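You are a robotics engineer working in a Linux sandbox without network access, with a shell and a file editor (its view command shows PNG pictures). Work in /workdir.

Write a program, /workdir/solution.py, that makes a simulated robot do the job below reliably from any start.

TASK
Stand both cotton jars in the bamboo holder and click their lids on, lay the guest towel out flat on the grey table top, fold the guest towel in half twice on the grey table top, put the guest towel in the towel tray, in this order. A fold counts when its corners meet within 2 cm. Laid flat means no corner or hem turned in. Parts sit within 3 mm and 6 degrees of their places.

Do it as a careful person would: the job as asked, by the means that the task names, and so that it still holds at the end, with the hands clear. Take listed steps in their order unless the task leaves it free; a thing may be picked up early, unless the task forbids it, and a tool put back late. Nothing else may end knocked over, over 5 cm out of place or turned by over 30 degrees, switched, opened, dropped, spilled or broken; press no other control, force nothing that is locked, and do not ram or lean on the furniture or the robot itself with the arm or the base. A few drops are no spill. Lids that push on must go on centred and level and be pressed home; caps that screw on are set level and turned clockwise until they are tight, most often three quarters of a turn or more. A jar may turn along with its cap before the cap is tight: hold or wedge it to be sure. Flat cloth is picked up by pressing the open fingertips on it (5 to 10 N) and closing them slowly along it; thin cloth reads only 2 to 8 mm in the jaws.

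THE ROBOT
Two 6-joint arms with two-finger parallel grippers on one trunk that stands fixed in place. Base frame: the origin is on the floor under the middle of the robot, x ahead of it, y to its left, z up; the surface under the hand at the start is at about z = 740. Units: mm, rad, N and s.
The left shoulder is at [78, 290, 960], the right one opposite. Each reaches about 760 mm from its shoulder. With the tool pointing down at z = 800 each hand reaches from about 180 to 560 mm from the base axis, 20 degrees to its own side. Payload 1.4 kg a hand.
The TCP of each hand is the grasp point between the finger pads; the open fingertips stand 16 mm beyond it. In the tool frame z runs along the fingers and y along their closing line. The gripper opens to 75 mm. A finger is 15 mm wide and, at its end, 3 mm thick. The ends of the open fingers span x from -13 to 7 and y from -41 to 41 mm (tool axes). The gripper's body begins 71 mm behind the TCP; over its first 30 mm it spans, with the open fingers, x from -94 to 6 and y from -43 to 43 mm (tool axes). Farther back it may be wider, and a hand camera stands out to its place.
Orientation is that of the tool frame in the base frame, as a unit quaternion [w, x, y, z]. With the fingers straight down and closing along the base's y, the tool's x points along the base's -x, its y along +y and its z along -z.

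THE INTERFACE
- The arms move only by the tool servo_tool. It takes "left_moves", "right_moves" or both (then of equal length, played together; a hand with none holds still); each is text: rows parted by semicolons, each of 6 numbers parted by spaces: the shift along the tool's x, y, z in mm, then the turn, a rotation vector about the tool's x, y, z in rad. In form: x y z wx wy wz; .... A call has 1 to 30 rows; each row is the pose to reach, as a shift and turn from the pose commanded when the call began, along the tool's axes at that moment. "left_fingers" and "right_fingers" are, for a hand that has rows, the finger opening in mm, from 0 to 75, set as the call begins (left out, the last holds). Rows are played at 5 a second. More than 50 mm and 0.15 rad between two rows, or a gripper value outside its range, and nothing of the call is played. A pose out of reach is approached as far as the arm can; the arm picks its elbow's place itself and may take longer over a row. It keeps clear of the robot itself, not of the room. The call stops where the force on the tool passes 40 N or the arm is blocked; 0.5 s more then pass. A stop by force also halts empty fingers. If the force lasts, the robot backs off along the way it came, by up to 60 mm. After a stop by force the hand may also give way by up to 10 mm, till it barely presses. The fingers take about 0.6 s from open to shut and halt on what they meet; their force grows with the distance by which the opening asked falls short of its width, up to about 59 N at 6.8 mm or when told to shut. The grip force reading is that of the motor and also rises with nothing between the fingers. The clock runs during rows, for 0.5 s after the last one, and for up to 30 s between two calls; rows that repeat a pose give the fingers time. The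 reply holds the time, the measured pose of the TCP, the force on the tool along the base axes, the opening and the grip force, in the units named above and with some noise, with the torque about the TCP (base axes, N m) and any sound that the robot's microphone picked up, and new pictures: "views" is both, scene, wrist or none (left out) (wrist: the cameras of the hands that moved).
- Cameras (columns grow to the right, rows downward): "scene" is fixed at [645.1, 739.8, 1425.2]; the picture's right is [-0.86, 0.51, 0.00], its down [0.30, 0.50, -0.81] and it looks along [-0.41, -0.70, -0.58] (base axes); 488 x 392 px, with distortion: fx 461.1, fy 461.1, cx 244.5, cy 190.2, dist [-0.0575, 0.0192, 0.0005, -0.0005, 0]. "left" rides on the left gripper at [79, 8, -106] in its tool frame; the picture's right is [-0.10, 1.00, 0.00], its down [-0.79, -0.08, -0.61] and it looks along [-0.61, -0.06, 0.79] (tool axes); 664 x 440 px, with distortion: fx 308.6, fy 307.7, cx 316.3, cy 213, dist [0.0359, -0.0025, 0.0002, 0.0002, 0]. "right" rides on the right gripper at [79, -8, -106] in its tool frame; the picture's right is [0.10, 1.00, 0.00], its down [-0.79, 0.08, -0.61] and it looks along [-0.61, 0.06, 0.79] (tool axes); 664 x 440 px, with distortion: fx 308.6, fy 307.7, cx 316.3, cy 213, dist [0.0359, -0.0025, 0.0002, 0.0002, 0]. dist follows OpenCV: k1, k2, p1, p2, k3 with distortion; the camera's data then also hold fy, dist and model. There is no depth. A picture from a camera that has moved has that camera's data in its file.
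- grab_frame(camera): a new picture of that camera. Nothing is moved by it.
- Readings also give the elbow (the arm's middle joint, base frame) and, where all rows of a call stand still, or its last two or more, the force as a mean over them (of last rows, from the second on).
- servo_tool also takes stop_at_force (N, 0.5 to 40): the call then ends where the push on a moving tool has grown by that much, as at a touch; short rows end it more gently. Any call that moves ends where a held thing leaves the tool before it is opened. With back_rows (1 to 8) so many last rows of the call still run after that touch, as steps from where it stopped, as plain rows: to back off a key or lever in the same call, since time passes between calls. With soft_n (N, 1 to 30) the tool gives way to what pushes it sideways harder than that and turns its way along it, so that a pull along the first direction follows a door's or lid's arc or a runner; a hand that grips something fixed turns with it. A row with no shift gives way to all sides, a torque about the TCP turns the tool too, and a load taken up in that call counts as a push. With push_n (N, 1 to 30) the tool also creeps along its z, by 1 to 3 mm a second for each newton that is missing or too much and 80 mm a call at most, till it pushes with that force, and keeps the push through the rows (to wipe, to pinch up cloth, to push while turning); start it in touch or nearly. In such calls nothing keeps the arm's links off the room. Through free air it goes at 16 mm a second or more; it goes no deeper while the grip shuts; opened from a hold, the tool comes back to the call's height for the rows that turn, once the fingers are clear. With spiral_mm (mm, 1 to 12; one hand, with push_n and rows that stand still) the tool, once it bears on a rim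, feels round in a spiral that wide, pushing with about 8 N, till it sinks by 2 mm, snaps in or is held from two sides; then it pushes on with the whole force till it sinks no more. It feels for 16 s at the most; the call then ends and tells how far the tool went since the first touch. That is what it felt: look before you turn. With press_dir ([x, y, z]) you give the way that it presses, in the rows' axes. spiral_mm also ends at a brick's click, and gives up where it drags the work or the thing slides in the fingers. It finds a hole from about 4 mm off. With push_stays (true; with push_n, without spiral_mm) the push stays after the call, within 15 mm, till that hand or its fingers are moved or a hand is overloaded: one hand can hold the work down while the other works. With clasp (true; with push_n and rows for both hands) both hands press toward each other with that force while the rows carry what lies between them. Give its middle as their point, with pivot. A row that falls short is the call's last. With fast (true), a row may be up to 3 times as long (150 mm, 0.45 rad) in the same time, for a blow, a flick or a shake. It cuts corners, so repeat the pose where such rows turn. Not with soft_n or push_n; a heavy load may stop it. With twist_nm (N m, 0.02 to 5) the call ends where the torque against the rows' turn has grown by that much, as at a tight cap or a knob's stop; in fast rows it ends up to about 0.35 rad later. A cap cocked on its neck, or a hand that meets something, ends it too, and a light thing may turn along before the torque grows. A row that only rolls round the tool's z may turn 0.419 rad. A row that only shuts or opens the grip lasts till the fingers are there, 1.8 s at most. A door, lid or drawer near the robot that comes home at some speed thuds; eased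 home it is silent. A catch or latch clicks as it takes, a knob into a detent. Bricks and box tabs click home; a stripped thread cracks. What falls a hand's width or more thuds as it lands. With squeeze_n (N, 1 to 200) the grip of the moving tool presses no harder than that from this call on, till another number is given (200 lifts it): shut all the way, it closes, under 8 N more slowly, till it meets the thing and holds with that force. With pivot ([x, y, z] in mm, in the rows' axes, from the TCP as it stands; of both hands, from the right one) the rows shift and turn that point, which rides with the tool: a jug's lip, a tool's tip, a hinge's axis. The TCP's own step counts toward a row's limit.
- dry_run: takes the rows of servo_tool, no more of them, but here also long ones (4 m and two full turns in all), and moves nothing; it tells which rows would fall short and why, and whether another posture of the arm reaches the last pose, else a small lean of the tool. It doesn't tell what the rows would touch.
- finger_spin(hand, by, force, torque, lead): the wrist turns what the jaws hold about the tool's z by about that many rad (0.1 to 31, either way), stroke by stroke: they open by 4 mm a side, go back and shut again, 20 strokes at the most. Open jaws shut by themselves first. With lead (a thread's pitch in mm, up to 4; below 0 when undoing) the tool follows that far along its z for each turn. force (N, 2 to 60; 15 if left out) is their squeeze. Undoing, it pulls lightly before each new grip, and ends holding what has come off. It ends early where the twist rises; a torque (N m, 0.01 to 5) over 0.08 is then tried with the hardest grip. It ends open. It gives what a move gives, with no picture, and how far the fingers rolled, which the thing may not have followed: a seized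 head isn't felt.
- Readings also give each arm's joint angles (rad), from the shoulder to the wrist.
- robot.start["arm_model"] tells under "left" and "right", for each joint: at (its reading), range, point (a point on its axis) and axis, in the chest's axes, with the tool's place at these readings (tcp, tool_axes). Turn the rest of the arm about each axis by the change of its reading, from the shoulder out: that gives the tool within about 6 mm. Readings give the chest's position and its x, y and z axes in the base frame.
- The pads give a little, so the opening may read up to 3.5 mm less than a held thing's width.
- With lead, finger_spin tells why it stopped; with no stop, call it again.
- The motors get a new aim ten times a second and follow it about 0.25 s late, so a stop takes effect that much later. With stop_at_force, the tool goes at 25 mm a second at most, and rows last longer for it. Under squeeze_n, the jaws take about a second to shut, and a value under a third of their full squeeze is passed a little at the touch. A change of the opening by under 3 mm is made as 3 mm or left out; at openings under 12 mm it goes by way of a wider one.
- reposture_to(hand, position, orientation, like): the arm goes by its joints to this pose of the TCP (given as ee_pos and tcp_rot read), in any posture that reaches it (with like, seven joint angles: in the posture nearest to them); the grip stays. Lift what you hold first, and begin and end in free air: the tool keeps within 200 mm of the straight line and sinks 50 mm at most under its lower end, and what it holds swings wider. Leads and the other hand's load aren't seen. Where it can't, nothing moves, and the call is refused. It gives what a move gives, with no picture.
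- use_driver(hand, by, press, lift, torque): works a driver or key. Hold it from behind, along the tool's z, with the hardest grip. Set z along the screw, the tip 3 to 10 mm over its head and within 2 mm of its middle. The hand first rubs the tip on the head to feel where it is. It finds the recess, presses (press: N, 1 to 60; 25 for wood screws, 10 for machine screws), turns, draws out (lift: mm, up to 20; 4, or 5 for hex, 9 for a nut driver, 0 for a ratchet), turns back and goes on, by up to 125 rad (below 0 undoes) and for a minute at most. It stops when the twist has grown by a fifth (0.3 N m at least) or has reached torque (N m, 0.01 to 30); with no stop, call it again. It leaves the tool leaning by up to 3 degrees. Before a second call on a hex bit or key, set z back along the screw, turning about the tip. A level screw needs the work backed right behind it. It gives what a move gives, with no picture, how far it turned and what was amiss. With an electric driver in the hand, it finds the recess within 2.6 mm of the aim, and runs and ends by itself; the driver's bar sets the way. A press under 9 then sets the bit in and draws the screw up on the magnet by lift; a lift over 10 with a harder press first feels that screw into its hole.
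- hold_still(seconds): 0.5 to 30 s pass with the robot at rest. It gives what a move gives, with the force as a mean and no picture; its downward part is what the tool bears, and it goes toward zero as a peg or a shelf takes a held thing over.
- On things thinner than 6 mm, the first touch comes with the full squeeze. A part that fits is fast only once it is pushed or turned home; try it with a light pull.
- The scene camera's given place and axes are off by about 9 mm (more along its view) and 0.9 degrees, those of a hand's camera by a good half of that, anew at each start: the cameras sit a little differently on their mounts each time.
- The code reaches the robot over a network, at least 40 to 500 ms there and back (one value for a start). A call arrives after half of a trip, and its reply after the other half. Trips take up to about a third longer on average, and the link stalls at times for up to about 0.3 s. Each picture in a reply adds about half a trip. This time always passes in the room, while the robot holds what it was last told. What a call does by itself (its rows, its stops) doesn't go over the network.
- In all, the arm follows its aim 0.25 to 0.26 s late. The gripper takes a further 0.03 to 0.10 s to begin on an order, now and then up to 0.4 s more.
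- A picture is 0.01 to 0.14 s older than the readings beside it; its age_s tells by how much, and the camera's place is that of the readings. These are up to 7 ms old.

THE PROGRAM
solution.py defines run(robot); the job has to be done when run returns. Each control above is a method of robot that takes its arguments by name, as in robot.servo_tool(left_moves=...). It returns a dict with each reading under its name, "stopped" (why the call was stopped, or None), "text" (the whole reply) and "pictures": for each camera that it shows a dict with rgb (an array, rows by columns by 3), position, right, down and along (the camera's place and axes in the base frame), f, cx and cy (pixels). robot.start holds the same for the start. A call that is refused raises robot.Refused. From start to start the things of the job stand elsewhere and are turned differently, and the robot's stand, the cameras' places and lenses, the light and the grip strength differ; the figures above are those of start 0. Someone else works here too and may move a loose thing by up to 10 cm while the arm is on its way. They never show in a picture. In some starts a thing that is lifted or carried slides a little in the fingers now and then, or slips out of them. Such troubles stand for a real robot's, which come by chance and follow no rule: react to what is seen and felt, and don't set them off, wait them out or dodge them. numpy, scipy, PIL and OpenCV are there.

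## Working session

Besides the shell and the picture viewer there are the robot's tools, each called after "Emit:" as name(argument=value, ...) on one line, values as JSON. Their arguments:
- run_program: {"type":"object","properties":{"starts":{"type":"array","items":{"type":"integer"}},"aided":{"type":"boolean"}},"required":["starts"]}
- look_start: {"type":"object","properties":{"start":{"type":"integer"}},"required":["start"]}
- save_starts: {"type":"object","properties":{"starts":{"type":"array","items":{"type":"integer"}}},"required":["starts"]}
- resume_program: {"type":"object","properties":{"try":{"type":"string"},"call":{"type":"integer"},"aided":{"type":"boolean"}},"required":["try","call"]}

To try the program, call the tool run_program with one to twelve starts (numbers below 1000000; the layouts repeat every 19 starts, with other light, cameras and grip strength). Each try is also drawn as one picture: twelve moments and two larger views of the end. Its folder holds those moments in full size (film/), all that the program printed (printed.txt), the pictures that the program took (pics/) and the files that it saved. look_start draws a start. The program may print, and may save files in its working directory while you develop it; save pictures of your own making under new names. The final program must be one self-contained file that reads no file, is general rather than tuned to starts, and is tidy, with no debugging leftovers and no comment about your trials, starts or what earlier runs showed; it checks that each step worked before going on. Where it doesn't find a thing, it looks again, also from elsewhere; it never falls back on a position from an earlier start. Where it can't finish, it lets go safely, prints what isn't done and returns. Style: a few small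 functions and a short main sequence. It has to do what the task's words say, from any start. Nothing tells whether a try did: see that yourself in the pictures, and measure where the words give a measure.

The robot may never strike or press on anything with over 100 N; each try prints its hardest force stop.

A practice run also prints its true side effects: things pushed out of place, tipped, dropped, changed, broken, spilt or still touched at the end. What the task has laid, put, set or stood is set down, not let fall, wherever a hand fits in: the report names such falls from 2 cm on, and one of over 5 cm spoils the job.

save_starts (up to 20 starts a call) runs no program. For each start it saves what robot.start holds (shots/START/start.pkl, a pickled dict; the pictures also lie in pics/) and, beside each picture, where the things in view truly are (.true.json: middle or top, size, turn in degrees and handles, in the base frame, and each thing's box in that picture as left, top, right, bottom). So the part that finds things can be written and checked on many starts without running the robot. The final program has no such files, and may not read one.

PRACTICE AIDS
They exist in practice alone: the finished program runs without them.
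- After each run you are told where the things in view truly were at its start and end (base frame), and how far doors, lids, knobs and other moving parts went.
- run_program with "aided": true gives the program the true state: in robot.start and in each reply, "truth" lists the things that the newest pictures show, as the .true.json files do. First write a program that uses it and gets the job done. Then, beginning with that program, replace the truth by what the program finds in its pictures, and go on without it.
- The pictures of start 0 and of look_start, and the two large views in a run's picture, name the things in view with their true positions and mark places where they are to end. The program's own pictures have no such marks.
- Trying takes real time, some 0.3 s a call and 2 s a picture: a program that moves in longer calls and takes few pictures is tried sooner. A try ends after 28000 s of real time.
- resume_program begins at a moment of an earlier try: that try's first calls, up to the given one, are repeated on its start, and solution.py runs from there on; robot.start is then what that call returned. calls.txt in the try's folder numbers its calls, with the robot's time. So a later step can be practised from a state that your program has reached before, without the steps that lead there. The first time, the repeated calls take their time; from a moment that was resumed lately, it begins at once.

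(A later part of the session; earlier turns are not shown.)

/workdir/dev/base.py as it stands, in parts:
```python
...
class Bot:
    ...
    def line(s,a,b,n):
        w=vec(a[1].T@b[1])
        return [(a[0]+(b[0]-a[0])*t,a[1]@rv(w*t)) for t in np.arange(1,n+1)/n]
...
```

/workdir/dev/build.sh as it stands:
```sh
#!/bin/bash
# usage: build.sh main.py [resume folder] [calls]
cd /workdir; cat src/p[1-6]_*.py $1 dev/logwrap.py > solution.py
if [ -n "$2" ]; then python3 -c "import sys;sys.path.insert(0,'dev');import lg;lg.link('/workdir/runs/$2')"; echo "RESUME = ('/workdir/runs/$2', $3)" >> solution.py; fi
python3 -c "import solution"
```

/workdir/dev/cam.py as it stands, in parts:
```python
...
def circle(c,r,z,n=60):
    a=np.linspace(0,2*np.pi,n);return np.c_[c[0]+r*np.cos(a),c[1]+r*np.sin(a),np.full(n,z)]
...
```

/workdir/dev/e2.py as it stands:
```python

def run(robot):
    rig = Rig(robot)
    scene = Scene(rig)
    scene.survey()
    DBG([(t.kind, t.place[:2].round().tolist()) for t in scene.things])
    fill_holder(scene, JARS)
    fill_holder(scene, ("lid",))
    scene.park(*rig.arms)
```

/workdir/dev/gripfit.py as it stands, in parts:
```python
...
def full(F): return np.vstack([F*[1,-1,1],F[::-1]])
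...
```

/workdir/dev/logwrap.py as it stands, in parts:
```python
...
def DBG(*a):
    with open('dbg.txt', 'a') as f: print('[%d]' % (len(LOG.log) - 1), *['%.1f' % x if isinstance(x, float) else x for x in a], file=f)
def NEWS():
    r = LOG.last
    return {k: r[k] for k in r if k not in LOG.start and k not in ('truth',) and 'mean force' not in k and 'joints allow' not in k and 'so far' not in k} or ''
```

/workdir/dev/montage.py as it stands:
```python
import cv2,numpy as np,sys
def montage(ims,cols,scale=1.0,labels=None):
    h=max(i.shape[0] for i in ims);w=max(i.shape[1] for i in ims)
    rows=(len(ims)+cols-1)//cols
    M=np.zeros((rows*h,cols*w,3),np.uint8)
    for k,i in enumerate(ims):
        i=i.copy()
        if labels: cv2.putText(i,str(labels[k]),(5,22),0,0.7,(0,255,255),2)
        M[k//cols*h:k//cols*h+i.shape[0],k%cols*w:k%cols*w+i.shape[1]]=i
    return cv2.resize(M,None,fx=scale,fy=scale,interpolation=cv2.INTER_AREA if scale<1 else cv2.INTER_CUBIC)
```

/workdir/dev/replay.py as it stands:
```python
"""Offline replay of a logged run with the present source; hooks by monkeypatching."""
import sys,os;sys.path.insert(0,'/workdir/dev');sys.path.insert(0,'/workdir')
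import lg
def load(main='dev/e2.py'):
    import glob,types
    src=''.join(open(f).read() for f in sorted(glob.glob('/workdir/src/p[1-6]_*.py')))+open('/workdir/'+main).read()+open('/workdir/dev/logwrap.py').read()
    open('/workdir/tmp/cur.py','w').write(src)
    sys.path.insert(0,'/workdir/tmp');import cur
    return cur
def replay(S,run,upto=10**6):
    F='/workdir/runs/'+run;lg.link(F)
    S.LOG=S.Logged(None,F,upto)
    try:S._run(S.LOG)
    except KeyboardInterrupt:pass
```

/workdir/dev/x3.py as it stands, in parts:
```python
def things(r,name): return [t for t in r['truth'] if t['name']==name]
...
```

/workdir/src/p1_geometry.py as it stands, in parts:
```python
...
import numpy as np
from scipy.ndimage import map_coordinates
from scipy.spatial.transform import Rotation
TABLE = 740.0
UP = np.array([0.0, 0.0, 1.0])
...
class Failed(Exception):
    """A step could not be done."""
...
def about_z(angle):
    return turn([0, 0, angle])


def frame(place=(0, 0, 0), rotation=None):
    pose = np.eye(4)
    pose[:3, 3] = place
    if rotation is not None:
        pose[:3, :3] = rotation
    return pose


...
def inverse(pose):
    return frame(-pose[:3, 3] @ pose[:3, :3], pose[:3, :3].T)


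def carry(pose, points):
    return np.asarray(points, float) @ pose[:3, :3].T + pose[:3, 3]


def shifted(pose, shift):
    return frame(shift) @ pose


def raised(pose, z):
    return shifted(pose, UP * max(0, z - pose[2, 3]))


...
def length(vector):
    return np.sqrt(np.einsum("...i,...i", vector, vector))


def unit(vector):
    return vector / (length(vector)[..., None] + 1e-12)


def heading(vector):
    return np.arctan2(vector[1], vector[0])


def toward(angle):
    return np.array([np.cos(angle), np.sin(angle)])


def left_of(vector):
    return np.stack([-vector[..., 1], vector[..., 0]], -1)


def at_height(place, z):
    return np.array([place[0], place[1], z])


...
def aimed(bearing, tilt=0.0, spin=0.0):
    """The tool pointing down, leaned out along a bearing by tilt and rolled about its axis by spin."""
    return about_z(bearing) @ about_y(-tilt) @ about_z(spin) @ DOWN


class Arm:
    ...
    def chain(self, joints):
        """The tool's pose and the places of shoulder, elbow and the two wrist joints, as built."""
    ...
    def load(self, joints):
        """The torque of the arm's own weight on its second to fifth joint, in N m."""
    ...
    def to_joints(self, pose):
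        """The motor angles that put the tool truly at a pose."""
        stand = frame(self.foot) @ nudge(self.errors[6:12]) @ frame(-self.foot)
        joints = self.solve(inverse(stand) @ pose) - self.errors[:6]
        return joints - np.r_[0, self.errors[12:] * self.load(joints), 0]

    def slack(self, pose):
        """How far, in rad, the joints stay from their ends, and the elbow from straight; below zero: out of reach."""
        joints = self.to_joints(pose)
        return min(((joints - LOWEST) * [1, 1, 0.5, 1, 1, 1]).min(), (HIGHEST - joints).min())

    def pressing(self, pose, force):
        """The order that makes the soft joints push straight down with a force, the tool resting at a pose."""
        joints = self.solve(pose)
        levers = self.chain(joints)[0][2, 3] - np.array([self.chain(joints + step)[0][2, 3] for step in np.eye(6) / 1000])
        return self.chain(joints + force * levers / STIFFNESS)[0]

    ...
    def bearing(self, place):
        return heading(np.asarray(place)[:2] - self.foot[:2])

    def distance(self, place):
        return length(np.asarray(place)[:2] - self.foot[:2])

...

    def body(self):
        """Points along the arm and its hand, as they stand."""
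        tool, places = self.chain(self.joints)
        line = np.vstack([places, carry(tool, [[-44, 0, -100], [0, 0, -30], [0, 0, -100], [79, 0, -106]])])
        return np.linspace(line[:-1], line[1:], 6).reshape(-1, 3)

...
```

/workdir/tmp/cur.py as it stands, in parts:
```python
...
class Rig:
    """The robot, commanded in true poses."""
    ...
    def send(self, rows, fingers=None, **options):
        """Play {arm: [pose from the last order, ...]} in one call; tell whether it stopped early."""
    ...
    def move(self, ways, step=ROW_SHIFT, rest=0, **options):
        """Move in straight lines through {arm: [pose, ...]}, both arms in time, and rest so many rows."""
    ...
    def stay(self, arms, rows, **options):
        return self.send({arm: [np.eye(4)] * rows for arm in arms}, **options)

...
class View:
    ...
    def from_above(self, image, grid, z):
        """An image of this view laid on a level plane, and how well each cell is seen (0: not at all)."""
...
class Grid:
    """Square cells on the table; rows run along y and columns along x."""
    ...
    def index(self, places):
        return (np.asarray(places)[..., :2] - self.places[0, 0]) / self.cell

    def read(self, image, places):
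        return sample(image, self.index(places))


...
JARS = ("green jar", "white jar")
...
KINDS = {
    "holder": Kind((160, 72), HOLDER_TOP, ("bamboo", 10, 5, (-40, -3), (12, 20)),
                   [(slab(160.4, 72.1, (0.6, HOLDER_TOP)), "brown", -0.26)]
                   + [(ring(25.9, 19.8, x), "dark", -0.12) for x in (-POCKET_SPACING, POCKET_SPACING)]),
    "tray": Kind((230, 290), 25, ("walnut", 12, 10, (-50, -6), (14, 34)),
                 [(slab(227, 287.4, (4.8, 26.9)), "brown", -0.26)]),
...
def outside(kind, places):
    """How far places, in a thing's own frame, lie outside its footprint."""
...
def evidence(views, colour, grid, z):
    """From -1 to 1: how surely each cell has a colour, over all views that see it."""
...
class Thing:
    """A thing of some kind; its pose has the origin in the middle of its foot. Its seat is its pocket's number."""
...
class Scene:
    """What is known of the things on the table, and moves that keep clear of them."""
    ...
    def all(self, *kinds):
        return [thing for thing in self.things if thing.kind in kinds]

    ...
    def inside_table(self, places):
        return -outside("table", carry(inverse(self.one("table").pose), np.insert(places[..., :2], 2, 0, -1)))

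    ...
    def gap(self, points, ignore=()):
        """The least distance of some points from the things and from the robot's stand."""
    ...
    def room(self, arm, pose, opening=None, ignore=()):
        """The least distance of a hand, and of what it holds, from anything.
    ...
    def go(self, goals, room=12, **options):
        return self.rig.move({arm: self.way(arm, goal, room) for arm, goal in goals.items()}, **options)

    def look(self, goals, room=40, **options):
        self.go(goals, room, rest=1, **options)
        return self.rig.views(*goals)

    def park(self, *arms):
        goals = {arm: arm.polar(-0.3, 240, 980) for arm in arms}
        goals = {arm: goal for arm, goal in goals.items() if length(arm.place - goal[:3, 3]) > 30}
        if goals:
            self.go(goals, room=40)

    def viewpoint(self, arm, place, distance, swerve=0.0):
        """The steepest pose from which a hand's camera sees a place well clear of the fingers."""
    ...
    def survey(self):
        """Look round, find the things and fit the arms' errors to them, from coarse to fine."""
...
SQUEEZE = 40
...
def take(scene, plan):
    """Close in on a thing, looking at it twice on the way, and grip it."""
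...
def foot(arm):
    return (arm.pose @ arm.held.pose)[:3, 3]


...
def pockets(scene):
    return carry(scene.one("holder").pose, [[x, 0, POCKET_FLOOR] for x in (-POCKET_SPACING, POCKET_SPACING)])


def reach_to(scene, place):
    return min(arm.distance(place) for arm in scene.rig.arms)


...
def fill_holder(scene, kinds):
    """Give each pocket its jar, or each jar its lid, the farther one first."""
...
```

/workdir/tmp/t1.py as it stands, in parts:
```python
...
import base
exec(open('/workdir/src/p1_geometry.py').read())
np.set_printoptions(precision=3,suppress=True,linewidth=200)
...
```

```bash
cd /workdir; python3 - <<'E'
def sub(f,a,b,n=1):
    s=open(f).read(); assert s.count(a)>=1,(f,a); open(f,'w').write(s.replace(a,b)) 
sub('src/p1_geometry.py','''    def body(self):
        """Points along the arm and its hand, as they stand."""
        tool, places = self.chain(self.joints)
''','''    def body(self, pose=None):
        """Points along the arm and its hand, at a pose or as they stand."""
        tool, places = self.chain(self.joints if pose is None else self.to_joints(pose))
''')
E
cat > src/p6_towel.py <<'E'


# ---------------------------------------------------------------- seeing the towel

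LONG, SHORT = 420.0, 300.0
Corner = namedtuple("Corner", "flaw place inward")


def line_through(points):
    """The middle and direction of some points, and how far they stray from that line."""
    middle = points.mean(0)
    _, spread, axes = np.linalg.svd(points - middle, full_matrices=False)
    return middle, axes[0] * np.sign(axes[0] @ (points[-1] - points[0])), spread[1] / np.sqrt(len(points))


def crossing(point, direction, other, other_direction):
    return point + direction * ((other - point) @ left_of(other_direction)) / (direction @ left_of(other_direction))


class Cloth:
    """The towel's outline on the table, anticlockwise in steps of 2 mm, as some views show it."""

    def __init__(self, views, near):
        self.grid = grid = Grid(near, 480, 2)
        self.votes = evidence(views, "teal", grid, TABLE + 2)
        teal = cv2.morphologyEx((self.votes > 0).astype(np.uint8), cv2.MORPH_OPEN, np.ones((3, 3), np.uint8))
        rims = [rim[::-1, 0] * grid.cell + grid.places[0, 0]
                for rim in cv2.findContours(teal, cv2.RETR_EXTERNAL, cv2.CHAIN_APPROX_NONE)[0] if len(rim) > 40]
        if not rims:
            raise Failed("the towel is not to be seen")
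        rim = max(rims, key=lambda rim: len(rim) - length(rim - near[:2]).min())
        rim = gaussian_filter1d(rim.astype(float), 1.2, axis=0, mode="wrap")
        run = np.r_[0, np.cumsum(length(np.roll(rim, -1, 0) - rim))]
        self.outline = np.stack([np.interp(np.arange(0, run[-1], 2), run[:-1], v, period=run[-1]) for v in rim.T], -1)
        self.middle = self.outline.mean(0)
        self.hidden = grid.read(cv2.dilate((self.votes == 0).astype(np.float32), np.ones((9, 9))), self.outline) > 0

    def corners(self):
        """The places where the outline turns between two straight legs, those most like a towel's corner first."""
        outline = self.outline
        before, after = (unit(sign * (np.roll(outline, -18 * sign, 0) - outline)) for sign in (-1, 1))
        bend = np.arctan2((left_of(before) * after).sum(1), (before * after).sum(1))
        corners = []
        for at in np.flatnonzero((bend == maximum_filter1d(bend, 25, mode="wrap")) & (bend > 0.7)):
            legs = [np.take(outline, at + steps, 0, mode="wrap") for steps in (np.arange(-30, -3), np.arange(4, 31))]
            (one, coming, stray), (other, going, stray_too) = (line_through(leg) for leg in legs)
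            angle = np.arctan2(left_of(coming) @ going, coming @ going)
            if 0.6 < angle < 2.7 and not np.take(self.hidden, at + np.arange(-15, 16), mode="wrap").any():
                place = crossing(one, coming, other, going)
                flaw = 3 * abs(angle - np.pi / 2) + stray + stray_too + 0.25 * length(outline - place).min()
                corners.append(Corner(flaw, place, unit(going - coming)))
        return sorted(corners, key=by_first)


def see_towel(scene, near, arms):
    """Look at the towel with some hands, from place to place, till all of its outline has been seen."""
    views, place, tried = [], near, []
    for _ in range(7):
        tried.append(place)
        for arm in sorted(arms, key=lambda arm: arm.distance(place) + 120 * (not views or arm is not views[-1].arm)):
            pose = scene.viewpoint(arm, at_height(place, TABLE), 400)
            if pose is not None and (len(arms) == 2 or apart({arm: pose, scene.rig.other(arm): None}) > 0):
                scene.park(*[other for other in arms if other is not arm])
                views += scene.look({arm: pose}, fingers=75)
                break
        cloth = Cloth(views, near)
        hidden = cloth.outline[cloth.hidden]
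        hidden = hidden[length(hidden[:, None] - np.array(tried)[1:, :2]).min(1, initial=99) > 70]
        if not len(hidden):
            break
        place = hidden[(length(hidden[:, None] - hidden) < 120).sum(1).argmax()]
        place = place + 35 * unit(place - cloth.middle)
    SHOW(views, cloth)
    return cloth


# ---------------------------------------------------------------- handling cloth

INSET, PINCH_OPENING = 45.0, 60
CLOTH_TILTS = np.radians([0, 6, 12, -8, 18, -16, 24, -24, 30, 36, 42, 47, 54, 60, 67, 75, 82, 90])
Station = namedtuple("Station", "middle away")


def fingertips(pose):
    return carry(pose, [4.6 * np.tanh(10 * pose[2, 0] * -1), 0, 16])


def with_tips_at(scene, arm, place, yaw=None, opening=10):
    """The most upright pose with the fingertips at a place that is in reach and has room; None if there is none."""
    for tilt in CLOTH_TILTS:
        pose = frame(rotation=aimed(arm.bearing(place) if yaw is None else yaw, tilt))
        pose = shifted(pose, place - fingertips(pose))
        if arm.slack(pose) > 0.06 and scene.room(arm, raised(pose, pose[2, 3] + 10), opening) > 9:
            return pose
    return None


def apart(poses):
    """How much room there is to spare between the two arms at {arm: pose, or None as it stands}."""
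    one, other = (arm.body(pose) for arm, pose in poses.items())
    return length(one[:, None] - other).min() - 105


def plan_pinch(scene, arm, place, yaw=None):
    """The cost and pose of the easiest pinch at a place, as near to a heading as may be."""
    yaw, best = arm.bearing(place) if yaw is None else yaw, (np.inf, None)
    for swerve in sorted(np.radians(np.arange(-75, 76, 15)), key=abs):
        pose = with_tips_at(scene, arm, at_height(place, TABLE + 1), yaw + swerve, PINCH_OPENING)
        if pose is not None:
            best = min(best, (abs(swerve) + np.arccos(-pose[2, 2]) ** 2 * 2, pose), key=by_first)
        if abs(swerve) >= best[0]:
            break
    return best


def spot_on(corner):
    return corner.place + INSET * corner.inward


def station_points(station, across, deep):
    """A place by its distances to the left of the station's middle and away from the robot."""
    return station.middle + np.multiply.outer(across, left_of(station.away)) + np.multiply.outer(deep, station.away)


def find_station(scene):
    """Where on the table the towel can lie flat, with its corners and the way to lay it in reach of both hands."""
    middles, options = Grid((400, -100), 400, 20).places.reshape(-1, 1, 2), []
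    across, deep = (v.ravel() for v in np.meshgrid(np.linspace(-1, 1, 11) * LONG / 2, np.linspace(-1, 1.3, 9) * SHORT / 2))
    inset = INSET / np.sqrt(2)
    grips = np.array([1, 1, -1, -1]) * (LONG / 2 - inset), np.array([1, -1, 1, -1]) * (SHORT / 2 - inset)
    left, right = scene.rig.arms
    for yaw in np.radians(np.arange(-60, 41, 10)):
        area, held = (station_points(Station(middles, toward(yaw)), *places) for places in ((across, deep), grips))
        margins = [scene.inside_table(area).min(1) - 5, np.maximum(held[..., 0] - 215, -held[..., 1] - 500).min(1)]
        for thing, keep in ((scene.one("tray"), 10), (scene.one("holder"), 35)):
            margins.append(outside(thing.kind, carry(inverse(thing.pose), np.insert(area, 2, 0, -1))).min(1) - keep)
        far = np.maximum(length(held[:, :2] - left.foot[:2]).max(1), length(held[:, 1:] - right.foot[:2]).max(1) - 30)
        margins.append((675 - far) / 2)
        score = -np.log(np.exp(-np.clip(margins, -200, 200) / 15).sum(0)) * 15
        options += [(-score[k], Station(middles[k, 0], toward(yaw))) for k in np.argsort(-score)[:5]]
    for score, station in sorted(options, key=by_first):
        if all(plan_pinch(scene, arm, place)[0] < np.inf
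               for arm, place in zip((left, left, right, right), station_points(station, *grips))):
            DBG("station", -score, station.middle, np.degrees(heading(station.away)))
            return station
    raise Failed("there is no room on the table to lay the towel out")


def pinch(scene, arm, pose):
    """Press the open fingertips on the cloth and close them along it; tell whether they hold some."""
    rig = scene.rig
    scene.go({arm: shifted(pose, 70 * UP)}, room=60, fingers=PINCH_OPENING)
    rig.move({arm: [shifted(pose, 12 * UP), shifted(pose, 5 * UP), pose]}, step=20)
    DBG("touch", fingertips(arm.pose) - fingertips(pose), arm.force, "tilt %.0f" % np.degrees(np.arccos(-pose[2, 2])))
    rest = arm.reading
    rig.send({arm: [inverse(arm.order) @ arm.pressing(rest, PRESS * share) for share in (0.5, 1)]})
    DBG("pressed", fingertips(arm.pose) - fingertips(pose), arm.force)
    rig.stay([arm], 6, fingers=0, squeeze_n=SQUEEZE)
    DBG("closed", fingertips(arm.pose) - fingertips(pose), arm.force, arm.opening)
    rig.move({arm: [shifted(pose, 35 * UP)]}, step=12)
    DBG("lifted", arm.opening, TRUE(arm))
    return arm.opening > 2


def bring(scene, ways, step=30, **options):
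    """Move the fingertips, with what they hold, in straight lines through {arm: [place, ...]}."""
    poses = {}
    for arm, way in ways.items():
        way = np.vstack([fingertips(arm.aim), way])
        places = np.linspace(way[:-1], way[1:], 5)[1:].swapaxes(0, 1).reshape(-1, 3)
        poses[arm] = [arm.aim]
        for place in places:
            pose = with_tips_at(scene, arm, place)
            poses[arm].append(poses[arm][-1] if pose is None else pose)
            if pose is None: DBG("no pose", arm.name, place)
    stopped = scene.rig.move({arm: way[1:] for arm, way in poses.items()}, step, **options)
    if stopped: DBG("STOPPED", NEWS())
    return stopped


def release(scene, *arms):
    scene.rig.stay(arms, 4, fingers=PINCH_OPENING)
    scene.rig.move({arm: [shifted(arm.pose, 30 * UP), shifted(arm.pose, 70 * UP)] for arm in arms}, step=20)


def trail(scene, station, arm, heap):
    """Lift the towel by the corner that a hand holds, and draw it out across the station."""
    end = station_points(station, arm.side * (LONG / 2 + 20), -40)
    starts = [at_height(station_points(station, -arm.side * across, -40), TABLE + 490) for across in range(280, -200, -20)]
    start = next(place for place in starts if with_tips_at(scene, arm, place) is not None and scene.gap(at_height(place, TABLE)[None]) > 80)
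    height = max(40, 490 - length(start[:2] - end))
    DBG("trail", start, end, height)
    bring(scene, {arm: [at_height(heap, TABLE + 250), start]}, rest=3)
    DBG("hanging", arm.opening, TRUE(arm))
    bring(scene, {arm: [at_height(end, TABLE + height)]})
    DBG("trailed", arm.opening, TRUE(arm))


def span_of(arms):
    return length(fingertips(arms[0].pose) - fingertips(arms[1].pose))


def spread(scene, station):
    """Lift the towel by both hands, stretch it between them and lay it down toward the robot; tell the span."""
    arms = scene.rig.arms

    def at(span, deep, height):
        return {arm: [at_height(station_points(station, arm.side * span / 2, d), TABLE + h)
                      for d, h in zip(np.atleast_1d(deep), np.atleast_1d(height))] for arm in arms}

    span, far, near = span_of(arms), SHORT / 2 + 45, INSET / np.sqrt(2) - SHORT / 2
    bring(scene, at(max(span - 20, 200), [0, far], [250, 300]))
    for span in np.arange(max(span - 20, 200) + 35, 520, 35):
        bring(scene, at(span, far, 300), step=12)
        DBG("stretch", span, span_of(arms), [a.opening for a in arms], [a.force for a in arms])
        if span - span_of(arms) > 22:
            break
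    span = span_of(arms)
    DBG("taut", span, TRUE(*arms))
    bring(scene, at(span, [far - 20, near + 70, near], [270, 35, 8]))
    DBG("laid", [a.opening for a in arms], TRUE(*arms))
    return span
E
sed -i 's/^from scipy.ndimage import map_coordinates/from scipy.ndimage import gaussian_filter1d, map_coordinates, maximum_filter1d/' src/p1_geometry.py
cat >> dev/logwrap.py <<'E'
def true_towel():
    """the towel's own corners, in the program's frame"""
    seen = {}
    for _, _, r in LOG.log:
        for t in r.get('truth') or []: seen[t['name']] = t
    if 'guest towel' not in seen or 'towel tray' not in seen or 'bamboo holder' not in seen: return None
    A = np.array([seen[n]['centre'][:2] for n in ('bamboo holder', 'towel tray')]); B = np.array([SCENE.one(k).place[:2] for k in ('holder', 'tray')])
    R = about_z(heading(B[1] - B[0]) - heading(A[1] - A[0]))
    return (np.array(seen['guest towel']['own_corners']) - np.r_[A.mean(0), 0]) @ R.T + np.r_[B.mean(0), 0], seen['guest towel']['lies_open']
def TRUE(*arms):
    t = true_towel()
    if t is None: return ''
    return ' '.join([str(t[0].round().astype(int).tolist()).replace(' ', ''), str(t[1])] + ['%s%s' % (a.name[0], str(fingertips(a.pose).round().astype(int).tolist()).replace(' ', '')) for a in arms])
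def SHOW(views, cloth):
    g = cloth.grid; tot = 0; w = 1e-6
    for v in views:
        im = []
        for c in range(3):
            x, s = v.from_above(v.picture['rgb'][..., c] / v.arm.white[c], g, TABLE + 2); im.append(x)
        tot = tot + np.dstack(im) * s[..., None] ** 8; w = w + s[..., None] ** 8
    im = np.ascontiguousarray(np.clip(tot / w * 210, 0, 255).astype(np.uint8)[..., ::-1])
    for p, h in zip(cloth.outline, cloth.hidden): im[tuple(g.index(p).round().astype(int).clip(0, len(im) - 1)[::-1])] = (255, 0, 255) if h else (0, 0, 0)
    im = np.ascontiguousarray(im.swapaxes(0, 1)[::-1, ::-1])
    px = lambda p: (len(im) - 1 - g.index(p)[::-1]).round().astype(int).tolist()
    for c in cloth.corners():
        cv2.line(im, px(c.place), px(c.place + 45 * c.inward), (0, 255, 255), 1); cv2.putText(im, '%.1f' % c.flaw, px(c.place - 25 * c.inward), 0, 0.4, (0, 0, 0))
    t = true_towel()
    if t:
        for k, p in enumerate(t[0]): cv2.circle(im, px(p), 2, (0, 0, 255), -1); cv2.putText(im, str(k), px(p + 6), 0, 0.4, (0, 0, 255))
    cv2.imwrite('top_%03d.png' % (len(LOG.log) - 1), im)
    DBG('seen', len(views), 'views', TRUE())
E
cat > tmp/t13.py <<'E'
import sys,json,glob,pickle,time;sys.path.insert(0,'/workdir/dev')
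import replay,numpy as np,cv2
S=replay.load();S.DBG=lambda*a:print(*a,end=' ')
from montage import montage
NAME={'bamboo holder':'holder','towel tray':'tray','grey table top':'table'}
def layout(s):
    T={}
    for f in glob.glob(f'/workdir/shots/{s}/pics/*.true.json')+glob.glob(f'/workdir/shots/{s+19}/pics/*.true.json'):
        for t in json.load(open(f))['things']:
            c=t.get('centre',t.get('top'))
            if t['name'] in NAME: T[NAME[t['name']]]=S.Thing(NAME[t['name']],S.frame([c[0],c[1],740],S.about_z(np.radians(t['yaw']))))
            if t['name']=='guest towel':tw=np.array(t['own_corners'])
    class R: start=pickle.load(open(f'/workdir/shots/{s}/start.pkl','rb'))
    sc=S.Scene(S.Rig(R));sc.things=list(T.values())
    if not sc.all('tray'): sc.things.append(S.Thing('tray',sc.one('table').pose@S.frame([375,-150,0])))
    far=max(S.pockets(sc),key=lambda p:S.reach_to(sc,p));a=min(sc.rig.arms,key=lambda a:a.distance(far))
    if a.distance(far)>665: sc.one('holder').pose=S.shifted(sc.one('holder').pose,S.at_height(-S.toward(a.bearing(far))*(a.distance(far)-655),0))
    for p in S.pockets(sc): sc.things+=[S.Thing('green jar',S.frame(p)),S.Thing('lid',S.frame(p+[0,0,64]))]
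    return sc,tw
if __name__=='__main__':
  ims=[]
  for s in range(19):
    sc,tw=layout(s);t0=time.time();print(s,end=' ')
    im=np.full((300,400,3),255,np.uint8);px=lambda p:np.stack([200-np.asarray(p)[...,1]/4,260-np.asarray(p)[...,0]/4],-1).round().astype(np.int32)
    for t in sc.things:
        z=S.KINDS[t.kind].size
        if len(z)==2: cv2.polylines(im,[px(S.carry(t.pose,np.array([[1,1,0],[1,-1,0],[-1,-1,0],[-1,1,0]])*[z[0]/2,z[1]/2,0]))],True,(0,0,0))
    cv2.rectangle(im,px([168,437]).tolist(),px([-68,-437]).tolist(),(150,150,150))
    for a in sc.rig.arms: cv2.circle(im,px(a.foot).tolist(),660//4,(255,200,200))
    for k,p in enumerate(tw):cv2.circle(im,px(p).tolist(),2,(0,0,255) if k==2 else (0,160,0),-1)
    try:
        st=S.find_station(sc);cv2.polylines(im,[px(S.station_points(st,np.array([1,1,-1,-1])*210,np.array([1,-1,-1,1])*150))],True,(160,160,0),2)
    except S.Failed as e:print(e,end='')
    print('%.1fs'%(time.time()-t0));ims.append(im)
  cv2.imwrite('tmp/v.png',montage(ims,5,0.8,[str(i) for i in range(19)]))
E
python3 tmp/t13.py
```

```text
0 station -8.480987174774821 [ 400. -140.] 0.0 0.9s
1 station -9.46898057880781 [ 400. -420.] 20.0 0.9s
2 station -6.268487510249277 [ 440. -140.] 0.0 0.8s
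3 station -25.157293267111964 [ 400. -460.] 20.0 1.8s
4 station 46.883687251770326 [ 420. -160.] 0.0 0.6s
5 station -5.148219938940297 [480.  20.] -10.0 0.7s
6 station 27.80050171165336 [400. 100.] 0.0 0.7s
7 station -8.450228996973173 [ 440. -120.] -10.0 0.8s
8 station -11.356379690910865 [ 420. -420.] 29.999999999999996 1.2s
9 station 16.73192840820487 [460. -60.] 0.0 0.7s
10 station -6.387226111513093 [440. -40.] 0.0 0.8s
11 station 13.722795045571306 [460.   0.] -10.0 0.7s
12 station 3.102400455665846 [480.  20.] 0.0 0.8s
13 station 11.903293753240627 [ 420. -120.] 0.0 0.7s
14 station 35.24408324229123 [440. -80.] 0.0 0.8s
15 station -22.496205097691526 [ 380. -180.] 0.0 0.8s
16 station 12.08488640199288 [ 440. -240.] 0.0 0.8s
17 station 56.470124399863494 [440.  40.] 0.0 0.8s
18 station 29.31272267530728 [400. 100.] 0.0 0.7s
```

View /workdir/tmp/v.png

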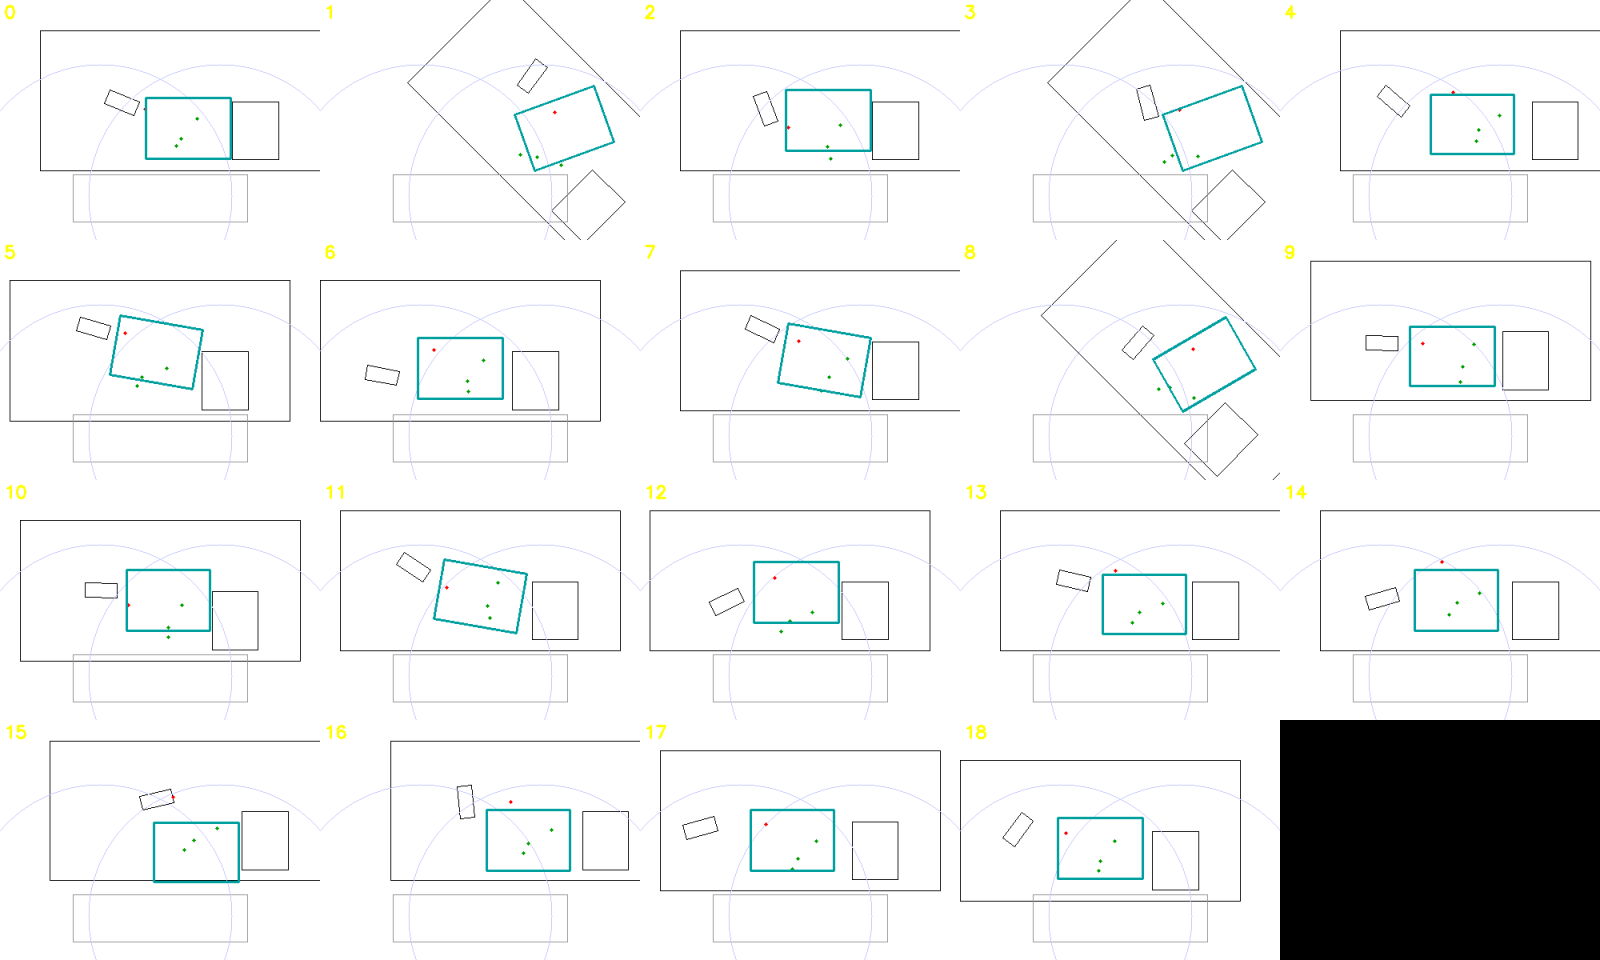

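```bash
cd /workdir; cat > dev/e5.py <<'E'

def true_corner(cloth, k):
    p = true_towel()[0][k, :2]
    c = min(cloth.corners(), key=lambda c: length(c.place - p))
    if length(c.place - p) > 20:
        DBG("corner", k, "NOT DETECTED")
        near = cloth.outline[length(cloth.outline - p) < 90]
        c = Corner(9, p, unit((cloth.middle if len(near) == 0 else near.mean(0)) - p))
    else: DBG("corner", k, "flaw %.1f" % c.flaw, c.place - p, "rank", [x.flaw for x in cloth.corners()].index(c.flaw))
    return c

def grab(scene, arm, corner):
    global PRESS
    for PRESS in (9, 14, 20):
        cost, pose = plan_pinch(scene, arm, spot_on(corner))
        if pose is None: raise Failed("no pinch pose")
        if pinch(scene, arm, pose): return
        release(scene, arm)
    raise Failed("no pinch")

def run(robot):
    global SCENE
    rig = Rig(robot)
    SCENE = scene = Scene(rig)
    scene.survey()
    fill_holder(scene, JARS)
    fill_holder(scene, ("lid",))
    DBG("TOWEL")
    heap = scene.one("towel"); scene.things.remove(heap)
    station = find_station(scene)
    cloth = see_towel(scene, heap.place[:2], rig.arms)
    A = true_corner(cloth, 2)
    one = min(rig.arms, key=lambda arm: plan_pinch(scene, arm, spot_on(A))[0] + arm.distance(A.place) / 1000)
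    two = rig.other(one)
    scene.park(two)
    grab(scene, one, A)
    trail(scene, station, one, cloth.middle)
    cloth = see_towel(scene, station_points(station, two.side * 100, -40), [two])
    grab(scene, two, true_corner(cloth, 0))
    spread(scene, station)
    release(scene, two)
    cloth = see_towel(scene, station_points(station, two.side * 60, 0), [two])
    T = true_towel()[0]
    k = max((1, 3), key=lambda k: length(T[k] - T[2]))
    grab(scene, two, true_corner(cloth, k))
    spread(scene, station)
    release(scene, one, two)
    cloth = see_towel(scene, station.middle, rig.arms)
E
dev/build.sh dev/e5.py
```

```text
(no output)
```

Emit:
run_program(starts=[4,6,14,17,18,9], aided=true)

```text
start 4: the program ran to its end; ended at 311 s after 138 calls; force stops 0; side effects: none; picture: runs/019_start4/film.png
truly, at the start (base frame, mm): bamboo holder middle [536.0, 234.0, 750.0], turned 49.0 degrees; cotton bud jar middle [436.0, 80.0, 775.0], turned -23.0 degrees; cotton pad jar middle [416.0, -7.0, 775.0], turned 83.0 degrees; bamboo lid middle [277.0, 77.0, 754.0], turned -22.0 degrees; bamboo lid middle [291.0, 166.0, 754.0], turned 78.0 degrees; guest towel middle [448.0, -186.0, 758.0], its own corners [[393.0, -193.0, 743.0], [462.0, -296.0, 743.0], [579.0, -62.0, 743.0], [335.0, -179.0, 771.0]], 32% lying open; grey table top top [538.0, -200.0, 740.0], turned -90.0 degrees; tray top [388.0, -575.0, 746.0], turned -90.0 degrees
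truly, at the end (base frame, mm): bamboo holder middle [536.0, 234.0, 750.0], turned 49.0 degrees; cotton bud jar middle [564.0, 266.0, 783.0], turned 3.0 degrees; cotton pad jar middle [507.0, 202.0, 783.0], turned 111.0 degrees; bamboo lid middle [564.0, 266.0, 826.0], turned 34.0 degrees; bamboo lid middle [507.0, 202.0, 826.0], turned 95.0 degrees; guest towel middle [353.0, -155.0, 749.0], its own corners [[462.0, 31.0, 743.0], [313.0, 32.0, 749.0], [314.0, -337.0, 766.0], [439.0, -268.0, 743.0]], 63% lying open; grey table top top [538.0, -200.0, 740.0], turned -90.0 degrees; tray top [388.0, -575.0, 746.0], turned -90.0 degrees
calls 139 clock 311.3 real 558

start 6: the program ran to its end; ended at 313 s after 129 calls; force stops 0; side effects: none; picture: runs/019_start6/film.png
truly, at the start (base frame, mm): bamboo holder middle [365.0, 491.0, 750.0], turned -101.0 degrees; cotton bud jar middle [275.0, 342.0, 775.0], turned 148.0 degrees; cotton pad jar middle [501.0, 341.0, 775.0], turned 32.0 degrees; bamboo lid middle [197.0, 539.0, 754.0], turned 78.0 degrees; bamboo lid middle [366.0, 319.0, 754.0], turned 154.0 degrees; guest towel middle [395.0, 82.0, 759.0], its own corners [[336.0, 62.0, 743.0], [441.0, -17.0, 743.0], [492.0, 230.0, 743.0], [284.0, 61.0, 779.0]], 31% lying open; grey table top top [488.0, 100.0, 740.0], turned -90.0 degrees; tray top [338.0, -275.0, 746.0], turned -90.0 degrees; towel tray middle [338.0, -275.0, 752.0], turned -90.0 degrees
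truly, at the end (base frame, mm): bamboo holder middle [365.0, 491.0, 750.0], turned -101.0 degrees; cotton bud jar middle [372.0, 533.0, 783.0], turned 172.0 degrees; cotton pad jar middle [357.0, 448.0, 783.0], turned 52.0 degrees; bamboo lid middle [357.0, 448.0, 826.0], turned 56.0 degrees; bamboo lid middle [372.0, 533.0, 826.0], turned -175.0 degrees; guest towel middle [354.0, 116.0, 746.0], its own corners [[510.0, -71.0, 746.0], [314.0, -80.0, 749.0], [277.0, 295.0, 746.0], [391.0, 302.0, 745.0]], 71% lying open; grey table top top [488.0, 100.0, 740.0], turned -90.0 degrees; tray top [338.0, -275.0, 746.0], turned -90.0 degrees; towel tray middle [338.0, -275.0, 752.0], turned -90.0 degrees
calls 130 clock 313.3 real 526

start 14: the program ran to its end; ended at 315 s after 135 calls; force stops 0; side effects: none; picture: runs/019_start14/film.png
truly, at the start (base frame, mm): bamboo holder middle [449.0, 291.0, 750.0], turned 106.0 degrees; cotton bud jar middle [249.0, 228.0, 775.0], turned -94.0 degrees; cotton pad jar middle [694.0, 150.0, 775.0], turned 37.0 degrees; bamboo lid middle [290.0, 355.0, 754.0], turned 132.0 degrees; bamboo lid middle [275.0, 103.0, 754.0], turned 80.0 degrees; guest towel middle [484.0, -90.0, 759.0], its own corners [[427.0, -85.0, 743.0], [477.0, -197.0, 743.0], [632.0, -8.0, 743.0], [369.0, -44.0, 761.0]], 32% lying open; tray top [388.0, -475.0, 746.0], turned -90.0 degrees; towel tray middle [388.0, -475.0, 752.0], turned -90.0 degrees
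truly, at the end (base frame, mm): bamboo holder middle [449.0, 291.0, 750.0], turned 106.0 degrees; cotton bud jar middle [461.0, 250.0, 783.0], turned -80.0 degrees; cotton pad jar middle [436.0, 334.0, 783.0], turned 56.0 degrees; bamboo lid middle [461.0, 250.0, 826.0], turned 110.0 degrees; bamboo lid middle [436.0, 334.0, 826.0], turned 129.0 degrees; guest towel middle [348.0, -51.0, 750.0], its own corners [[513.0, 120.0, 743.0], [351.0, 91.0, 751.0], [313.0, -285.0, 754.0], [360.0, -16.0, 758.0]], 46% lying open; grey table top top [538.0, -100.0, 740.0], turned -90.0 degrees; tray top [388.0, -475.0, 746.0], turned -90.0 degrees; towel tray middle [388.0, -475.0, 752.0], turned -90.0 degrees
calls 136 clock 314.8 real 546

start 17: the program ran to its end; ended at 368 s after 139 calls; force stops 0; side effects: none; picture: runs/019_start17/film.png
truly, at the start (base frame, mm): bamboo holder middle [502.0, 500.0, 750.0], turned -74.0 degrees; cotton bud jar middle [475.0, 239.0, 775.0], turned 97.0 degrees; cotton pad jar middle [337.0, 282.0, 775.0], turned 61.0 degrees; bamboo lid middle [599.0, 256.0, 754.0], turned -35.0 degrees; bamboo lid middle [279.0, 175.0, 754.0], turned -79.0 degrees; guest towel middle [404.0, 33.0, 758.0], its own corners [[347.0, 11.0, 743.0], [436.0, -78.0, 743.0], [520.0, 171.0, 743.0], [295.0, 40.0, 780.0]], 35% lying open; grey table top top [538.0, 0.0, 740.0], turned -90.0 degrees; tray top [388.0, -375.0, 746.0], turned -90.0 degrees; towel tray middle [388.0, -375.0, 752.0], turned -90.0 degrees
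truly, at the end (base frame, mm): bamboo holder middle [502.0, 499.0, 750.0], turned -74.0 degrees; cotton bud jar middle [513.0, 457.0, 783.0], turned 125.0 degrees; cotton pad jar middle [490.0, 540.0, 783.0], turned 94.0 degrees; bamboo lid middle [490.0, 540.0, 826.0], turned -1.0 degrees; bamboo lid middle [513.0, 457.0, 826.0], turned 1.0 degrees; guest towel middle [362.0, 11.0, 752.0], its own corners [[261.0, -164.0, 743.0], [288.0, -108.0, 772.0], [367.0, 223.0, 747.0], [512.0, 90.0, 745.0]], 40% lying open; grey table top top [538.0, 0.0, 740.0], turned -90.0 degrees; tray top [388.0, -375.0, 746.0], turned -90.0 degrees; towel tray middle [388.0, -375.0, 752.0], turned -90.0 degrees
calls 140 clock 367.3 real 625

start 18: the program ran to its end; ended at 360 s after 139 calls; force stops 0; side effects: none; picture: runs/019_start18/film.png
truly, at the start (base frame, mm): bamboo holder middle [494.0, 511.0, 750.0], turned 144.0 degrees; cotton bud jar middle [327.0, 457.0, 775.0], turned -162.0 degrees; cotton pad jar middle [286.0, 268.0, 775.0], turned 21.0 degrees; bamboo lid middle [227.0, 420.0, 754.0], turned -130.0 degrees; bamboo lid middle [268.0, 570.0, 754.0], turned 47.0 degrees; guest towel middle [385.0, 127.0, 758.0], its own corners [[336.0, 100.0, 743.0], [436.0, 29.0, 743.0], [477.0, 271.0, 743.0], [287.0, 108.0, 776.0]], 32% lying open; grey table top top [488.0, 100.0, 740.0], turned -90.0 degrees; tray top [338.0, -275.0, 746.0], turned -90.0 degrees; towel tray middle [338.0, -275.0, 752.0], turned -90.0 degrees
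truly, at the end (base frame, mm): bamboo holder middle [494.0, 511.0, 750.0], turned 144.0 degrees; cotton bud jar middle [530.0, 486.0, 783.0], turned -171.0 degrees; bamboo lid middle [530.0, 486.0, 826.0], turned 15.0 degrees; guest towel middle [386.0, 106.0, 745.0], its own corners [[537.0, -89.0, 743.0], [250.0, -82.0, 743.0], [329.0, 275.0, 749.0], [497.0, 321.0, 749.0]], 88% lying open; grey table top top [488.0, 100.0, 740.0], turned -90.0 degrees; tray top [338.0, -275.0, 746.0], turned -90.0 degrees; towel tray middle [338.0, -275.0, 752.0], turned -90.0 degrees
calls 140 clock 359.9 real 631

start 9: the program ran to its end; ended at 316 s after 130 calls; force stops 0; side effects: none; picture: runs/019_start9/film.png
truly, at the start (base frame, mm): bamboo holder middle [525.0, 292.0, 750.0], turned -91.0 degrees; cotton bud jar middle [339.0, 170.0, 775.0], turned 154.0 degrees; cotton pad jar middle [630.0, 260.0, 775.0], turned 59.0 degrees; bamboo lid middle [412.0, 359.0, 754.0], turned -68.0 degrees; bamboo lid middle [436.0, 237.0, 754.0], turned -45.0 degrees; guest towel middle [453.0, -78.0, 759.0], its own corners [[406.0, -113.0, 743.0], [519.0, -169.0, 743.0], [523.0, 89.0, 743.0], [333.0, -101.0, 762.0]], 35% lying open; grey table top top [588.0, -50.0, 740.0], turned -90.0 degrees; tray top [438.0, -425.0, 746.0], turned -90.0 degrees
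truly, at the end (base frame, mm): bamboo holder middle [524.0, 292.0, 750.0], turned -92.0 degrees; cotton bud jar middle [524.0, 334.0, 783.0], turned -177.0 degrees; cotton pad jar middle [521.0, 249.0, 783.0], turned 55.0 degrees; bamboo lid middle [521.0, 249.0, 826.0], turned -84.0 degrees; bamboo lid middle [524.0, 334.0, 826.0], turned -32.0 degrees; guest towel middle [436.0, -59.0, 745.0], its own corners [[559.0, -269.0, 753.0], [384.0, -242.0, 749.0], [377.0, 151.0, 753.0], [573.0, 143.0, 745.0]], 83% lying open; grey table top top [588.0, -50.0, 740.0], turned -90.0 degrees; tray top [438.0, -425.0, 746.0], turned -90.0 degrees; towel tray middle [438.0, -425.0, 752.0], turned -90.0 degrees
calls 131 clock 316.2 real 529
```

```bash
cd /workdir; cat > dev/tops.py <<'E'
import sys,glob,cv2;sys.path.insert(0,'/workdir/dev')
from montage import montage
cols,sc=int(sys.argv[1]),float(sys.argv[2]);ims=[];lab=[]
for a in sys.argv[3:]:
    run,_,sel=a.partition('=')
    for d in sorted(glob.glob('/workdir/runs/'+run)):
        F=sorted(glob.glob(d+'/top_*.png'))
        for f in (eval('F[%s]'%sel) if sel else F):
            im=cv2.imread(f);ims.append(im[70:-70,70:-70]);lab.append(d.split('start')[-1]+':'+f[-7:-4])
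cv2.imwrite('/workdir/tmp/v.png',montage(ims,cols,sc,lab))
E
python3 dev/tops.py 4 1.0 "019_start[469]" "019_start18"; for s in 4 18; do echo == $s; sed -n '/TOWEL/,$p' runs/019_start$s/dbg.txt | cut -c1-170; done
```

```text
== 4
[73] TOWEL
[73] station 45.8 [ 420. -160.] 0.0
[78] seen 2 views [[399,-192,743],[468,-295,743],[585,-61,743],[341,-178,771]] 0.32
[78] corner 2 flaw 2.9 [ 4.3 -2.2] rank 1
[80] touch [0.6 0.2 2.4] [-3.2 -1.   2.6] tilt 18
[81] pressed [-0.3 -0.1  0.7] [-7.3 -4.2  6.5]
[82] closed [ 1.  -1.   0.8] [-4.8 -1.7  7.5] 5.1
[83] lifted 5.1 [[399,-192,743],[468,-295,743],[587,-75,776],[340,-170,773]] 0.3 r[553,-94,772]
[83] trail [ 380.  120. 1230.] [ 380. -390.] 40
[85] hanging 5.0 [[374,72,758],[317,231,888],[390,141,1256],[329,141,974]] 0.1 r[380,120,1226]
[86] trailed 5.0 [[363,-11,743],[449,-63,743],[407,-387,781],[232,-197,743]] 0.43 r[383,-391,781]
[94] seen 4 views [[363,-11,750],[449,-63,743],[407,-387,780],[232,-197,743]] 0.43
[94] corner 0 flaw 1.8 [ 0.  -3.1] rank 0
[96] touch [-1.4 -0.2  3.9] [ 1.2 -0.7  3.2] tilt 0
[97] pressed [-1.8 -1.   2.8] [-3.6  5.6  4.3]
[98] closed [-3.3 -0.3  2.8] [ 4.2 -5.   5.8] 4.2
[99] lifted 4.2 [[350,-28,754],[447,-60,743],[407,-387,780],[234,-196,743]] 0.41 l[350,-58,772]
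[101] stretch 349.1 344.4 [4.1, 5.0] [array([ 8.1, -4.3,  1.7]), array([-4.1,  0.2, -2.1])]
[102] stretch 384.1 378.3 [4.1, 5.0] [array([ 8.3, -4.7,  2.7]), array([3.7, 1.3, 3. ])]
[103] stretch 419.1 412.7 [4.1, 5.0] [array([ 8.3, -4.2,  2.4]), array([-10. ,   2.3,  -5.2])]
[104] stretch 454.1 439.9 [4.1, 5.2] [array([10.1, -6.9,  3.9]), array([1.5, 2.3, 0.9])]
[105] stretch 489.1 462.9 [4.1, 5.5] [array([-3.5, -3.8, -2.8]), array([2.9, 3.9, 2. ])]
[105] taut 462.9 [[620,84,1015],[631,-74,883],[643,-383,1065],[537,-237,892]] 0.23 l[613,72,1042] r[618,-391,1042]
[106] laid [4.1, 5.2] [[307,93,744],[500,-115,743],[335,-387,753],[309,-221,743]] 0.48 l[309,61,747] r[308,-390,751]
[118] seen 5 views [[270,62,748],[497,-126,743],[330,-389,753],[308,-241,743]] 0.51
[118] corner 1 flaw 1.7 [ 2.3 -1.7] rank 0
[120] touch [ 2.7 -2.2  3.3] [-2.9  1.4  5.5] tilt 30
[121] pressed [ 2.8 -2.5  1.7] [-1.1  1.1  8.7]
[122] closed [ 3.7 -5.   2.2] [-4.2  5.   7.8] 4.5
[123] lifted 4.5 [[283,62,748],[474,-139,754],[330,-389,753],[308,-240,743]] 0.52 l[453,-130,769]
[125] stretch 314.8 310.5 [4.4, 5.0] [array([10.4, -6.7,  3.2]), array([10.1,  1.8,  4.2])]
[126] stretch 349.8 326.7 [4.4, 5.2] [array([ 8.8, -8.4,  2.5]), array([-10.1,   4.3,  -5.7])]
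[126] taut 326.7 [[573,45,794],[638,-5,1038],[637,-314,1064],[574,-225,820]] 0.22 l[612,2,1040] r[616,-325,1040]
[127] laid [4.3, 5.1] [[489,27,743],[338,-8,747],[339,-313,753],[448,-268,743]] 0.6 l[311,-7,750] r[313,-322,750]
[138] seen 4 views [[468,32,743],[319,33,749],[320,-336,766],[445,-267,743]] 0.63
== 18
[73] TOWEL
[73] station 29.2 [400. 100.] 0.0
[79] seen 3 views [[333,101,743],[433,30,743],[475,271,743],[284,109,776]] 0.32
[79] corner 2 flaw 7.7 [13.1  1.5] rank 3
[81] touch [ 0.4 -0.4  2.4] [ 1.5 -0.4  6.1] tilt 0
[82] pressed [0.4 0.4 1.5] [-1.2  0.4  9.2]
[83] closed [-0.5 -1.3  1.3] [-3.3 -0.2  9.7] 4.6
[84] lifted 4.6 [[333,101,743],[433,30,743],[472,255,762],[269,133,774]] 0.34 l[449,247,773]
[84] trail [ 360.  -60. 1230.] [360. 330.] 100.0
[85] hanging 4.3 [[410,-49,761],[311,-14,893],[382,-67,1241],[338,31,976]] 0.11 l[358,-55,1223]
[86] trailed 4.0 [[403,-45,743],[281,33,743],[389,341,826],[318,270,743]] 0.36 l[361,329,839]
[94] seen 4 views [[403,-45,743],[281,33,743],[389,341,826],[318,270,743]] 0.36
[94] corner 0 flaw 1.9 [ 2.2 -3. ] rank 0
[96] touch [1.9 1.  4. ] [4.1 3.7 5.8] tilt 0
[97] pressed [1.8 1.4 3.3] [-4.7 -4.   8.8]
[98] closed [-0.5  0.5  3.9] [5.  4.1 9.5] 6.6
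[99] lifted 6.3 [[392,-30,775],[278,29,744],[389,341,825],[318,267,743]] 0.34 r[407,-2,771]
[101] stretch 355.9 351.1 [4.0, 5.9] [array([ 8.7, -2. ,  4.4]), array([1. , 1.5, 1.3])]
[102] stretch 390.9 384.2 [4.0, 5.9] [array([ 3.9, -1.8,  0.9]), array([7.4, 4.3, 3. ])]
[103] stretch 425.9 408.9 [4.0, 5.9] [array([-3.7, -3.2, -3. ]), array([8.5, 6.3, 3.2])]
[104] stretch 460.9 427.4 [4.3, 6.3] [array([ 3.2, -6.6,  0.7]), array([7.6, 8.6, 2.7])]
[104] taut 427.4 [[574,-126,1025],[567,-20,945],[630,318,1049],[579,196,816]] 0.2 l[595,313,1039] r[593,-114,1043]
[105] laid [4.3, 5.9] [[278,-127,748],[185,-25,745],[321,320,743],[473,187,749]] 0.51 l[287,307,748] r[292,-102,748]
[119] seen 6 views [[253,-118,743],[147,8,744],[320,327,743],[468,191,749]] 0.56
[119] corner 1 flaw 5.8 [ 5.7 -3. ] rank 2
[121] touch [-0.8  0.7  3.9] [-1.9 -3.2  6.9] tilt 24
[122] pressed [-0.5  1.4  2.8] [1.4 2.  9. ]
[123] closed [-2.7  0.5  3.3] [-1.  -0.8  8. ] 4.6
[124] lifted 4.3 [[252,-117,743],[157,3,755],[319,327,743],[468,191,749]] 0.53 r[199,16,770]
[126] stretch 324.2 313.4 [4.0, 4.3] [array([-7.8, -1.8, -3.9]), array([ 0.7,  3.7, -1.9])]
[127] stretch 359.2 324.1 [4.0, 4.3] [array([ 3.9, -6.9,  0.5]), array([ 9.4, 11.7,  3.5])]
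[127] taut 324.1 [[592,-64,820],[588,-41,1006],[633,262,1053],[596,259,792]] 0.12 l[596,262,1040] r[592,-62,1040]
[128] laid [4.0, 4.3] [[531,-92,743],[260,-58,744],[328,277,748],[505,319,749]] 0.79 l[289,267,747] r[294,-58,748]
[139] seen 4 views [[533,-89,743],[246,-81,743],[327,276,749],[495,321,749]] 0.88
```

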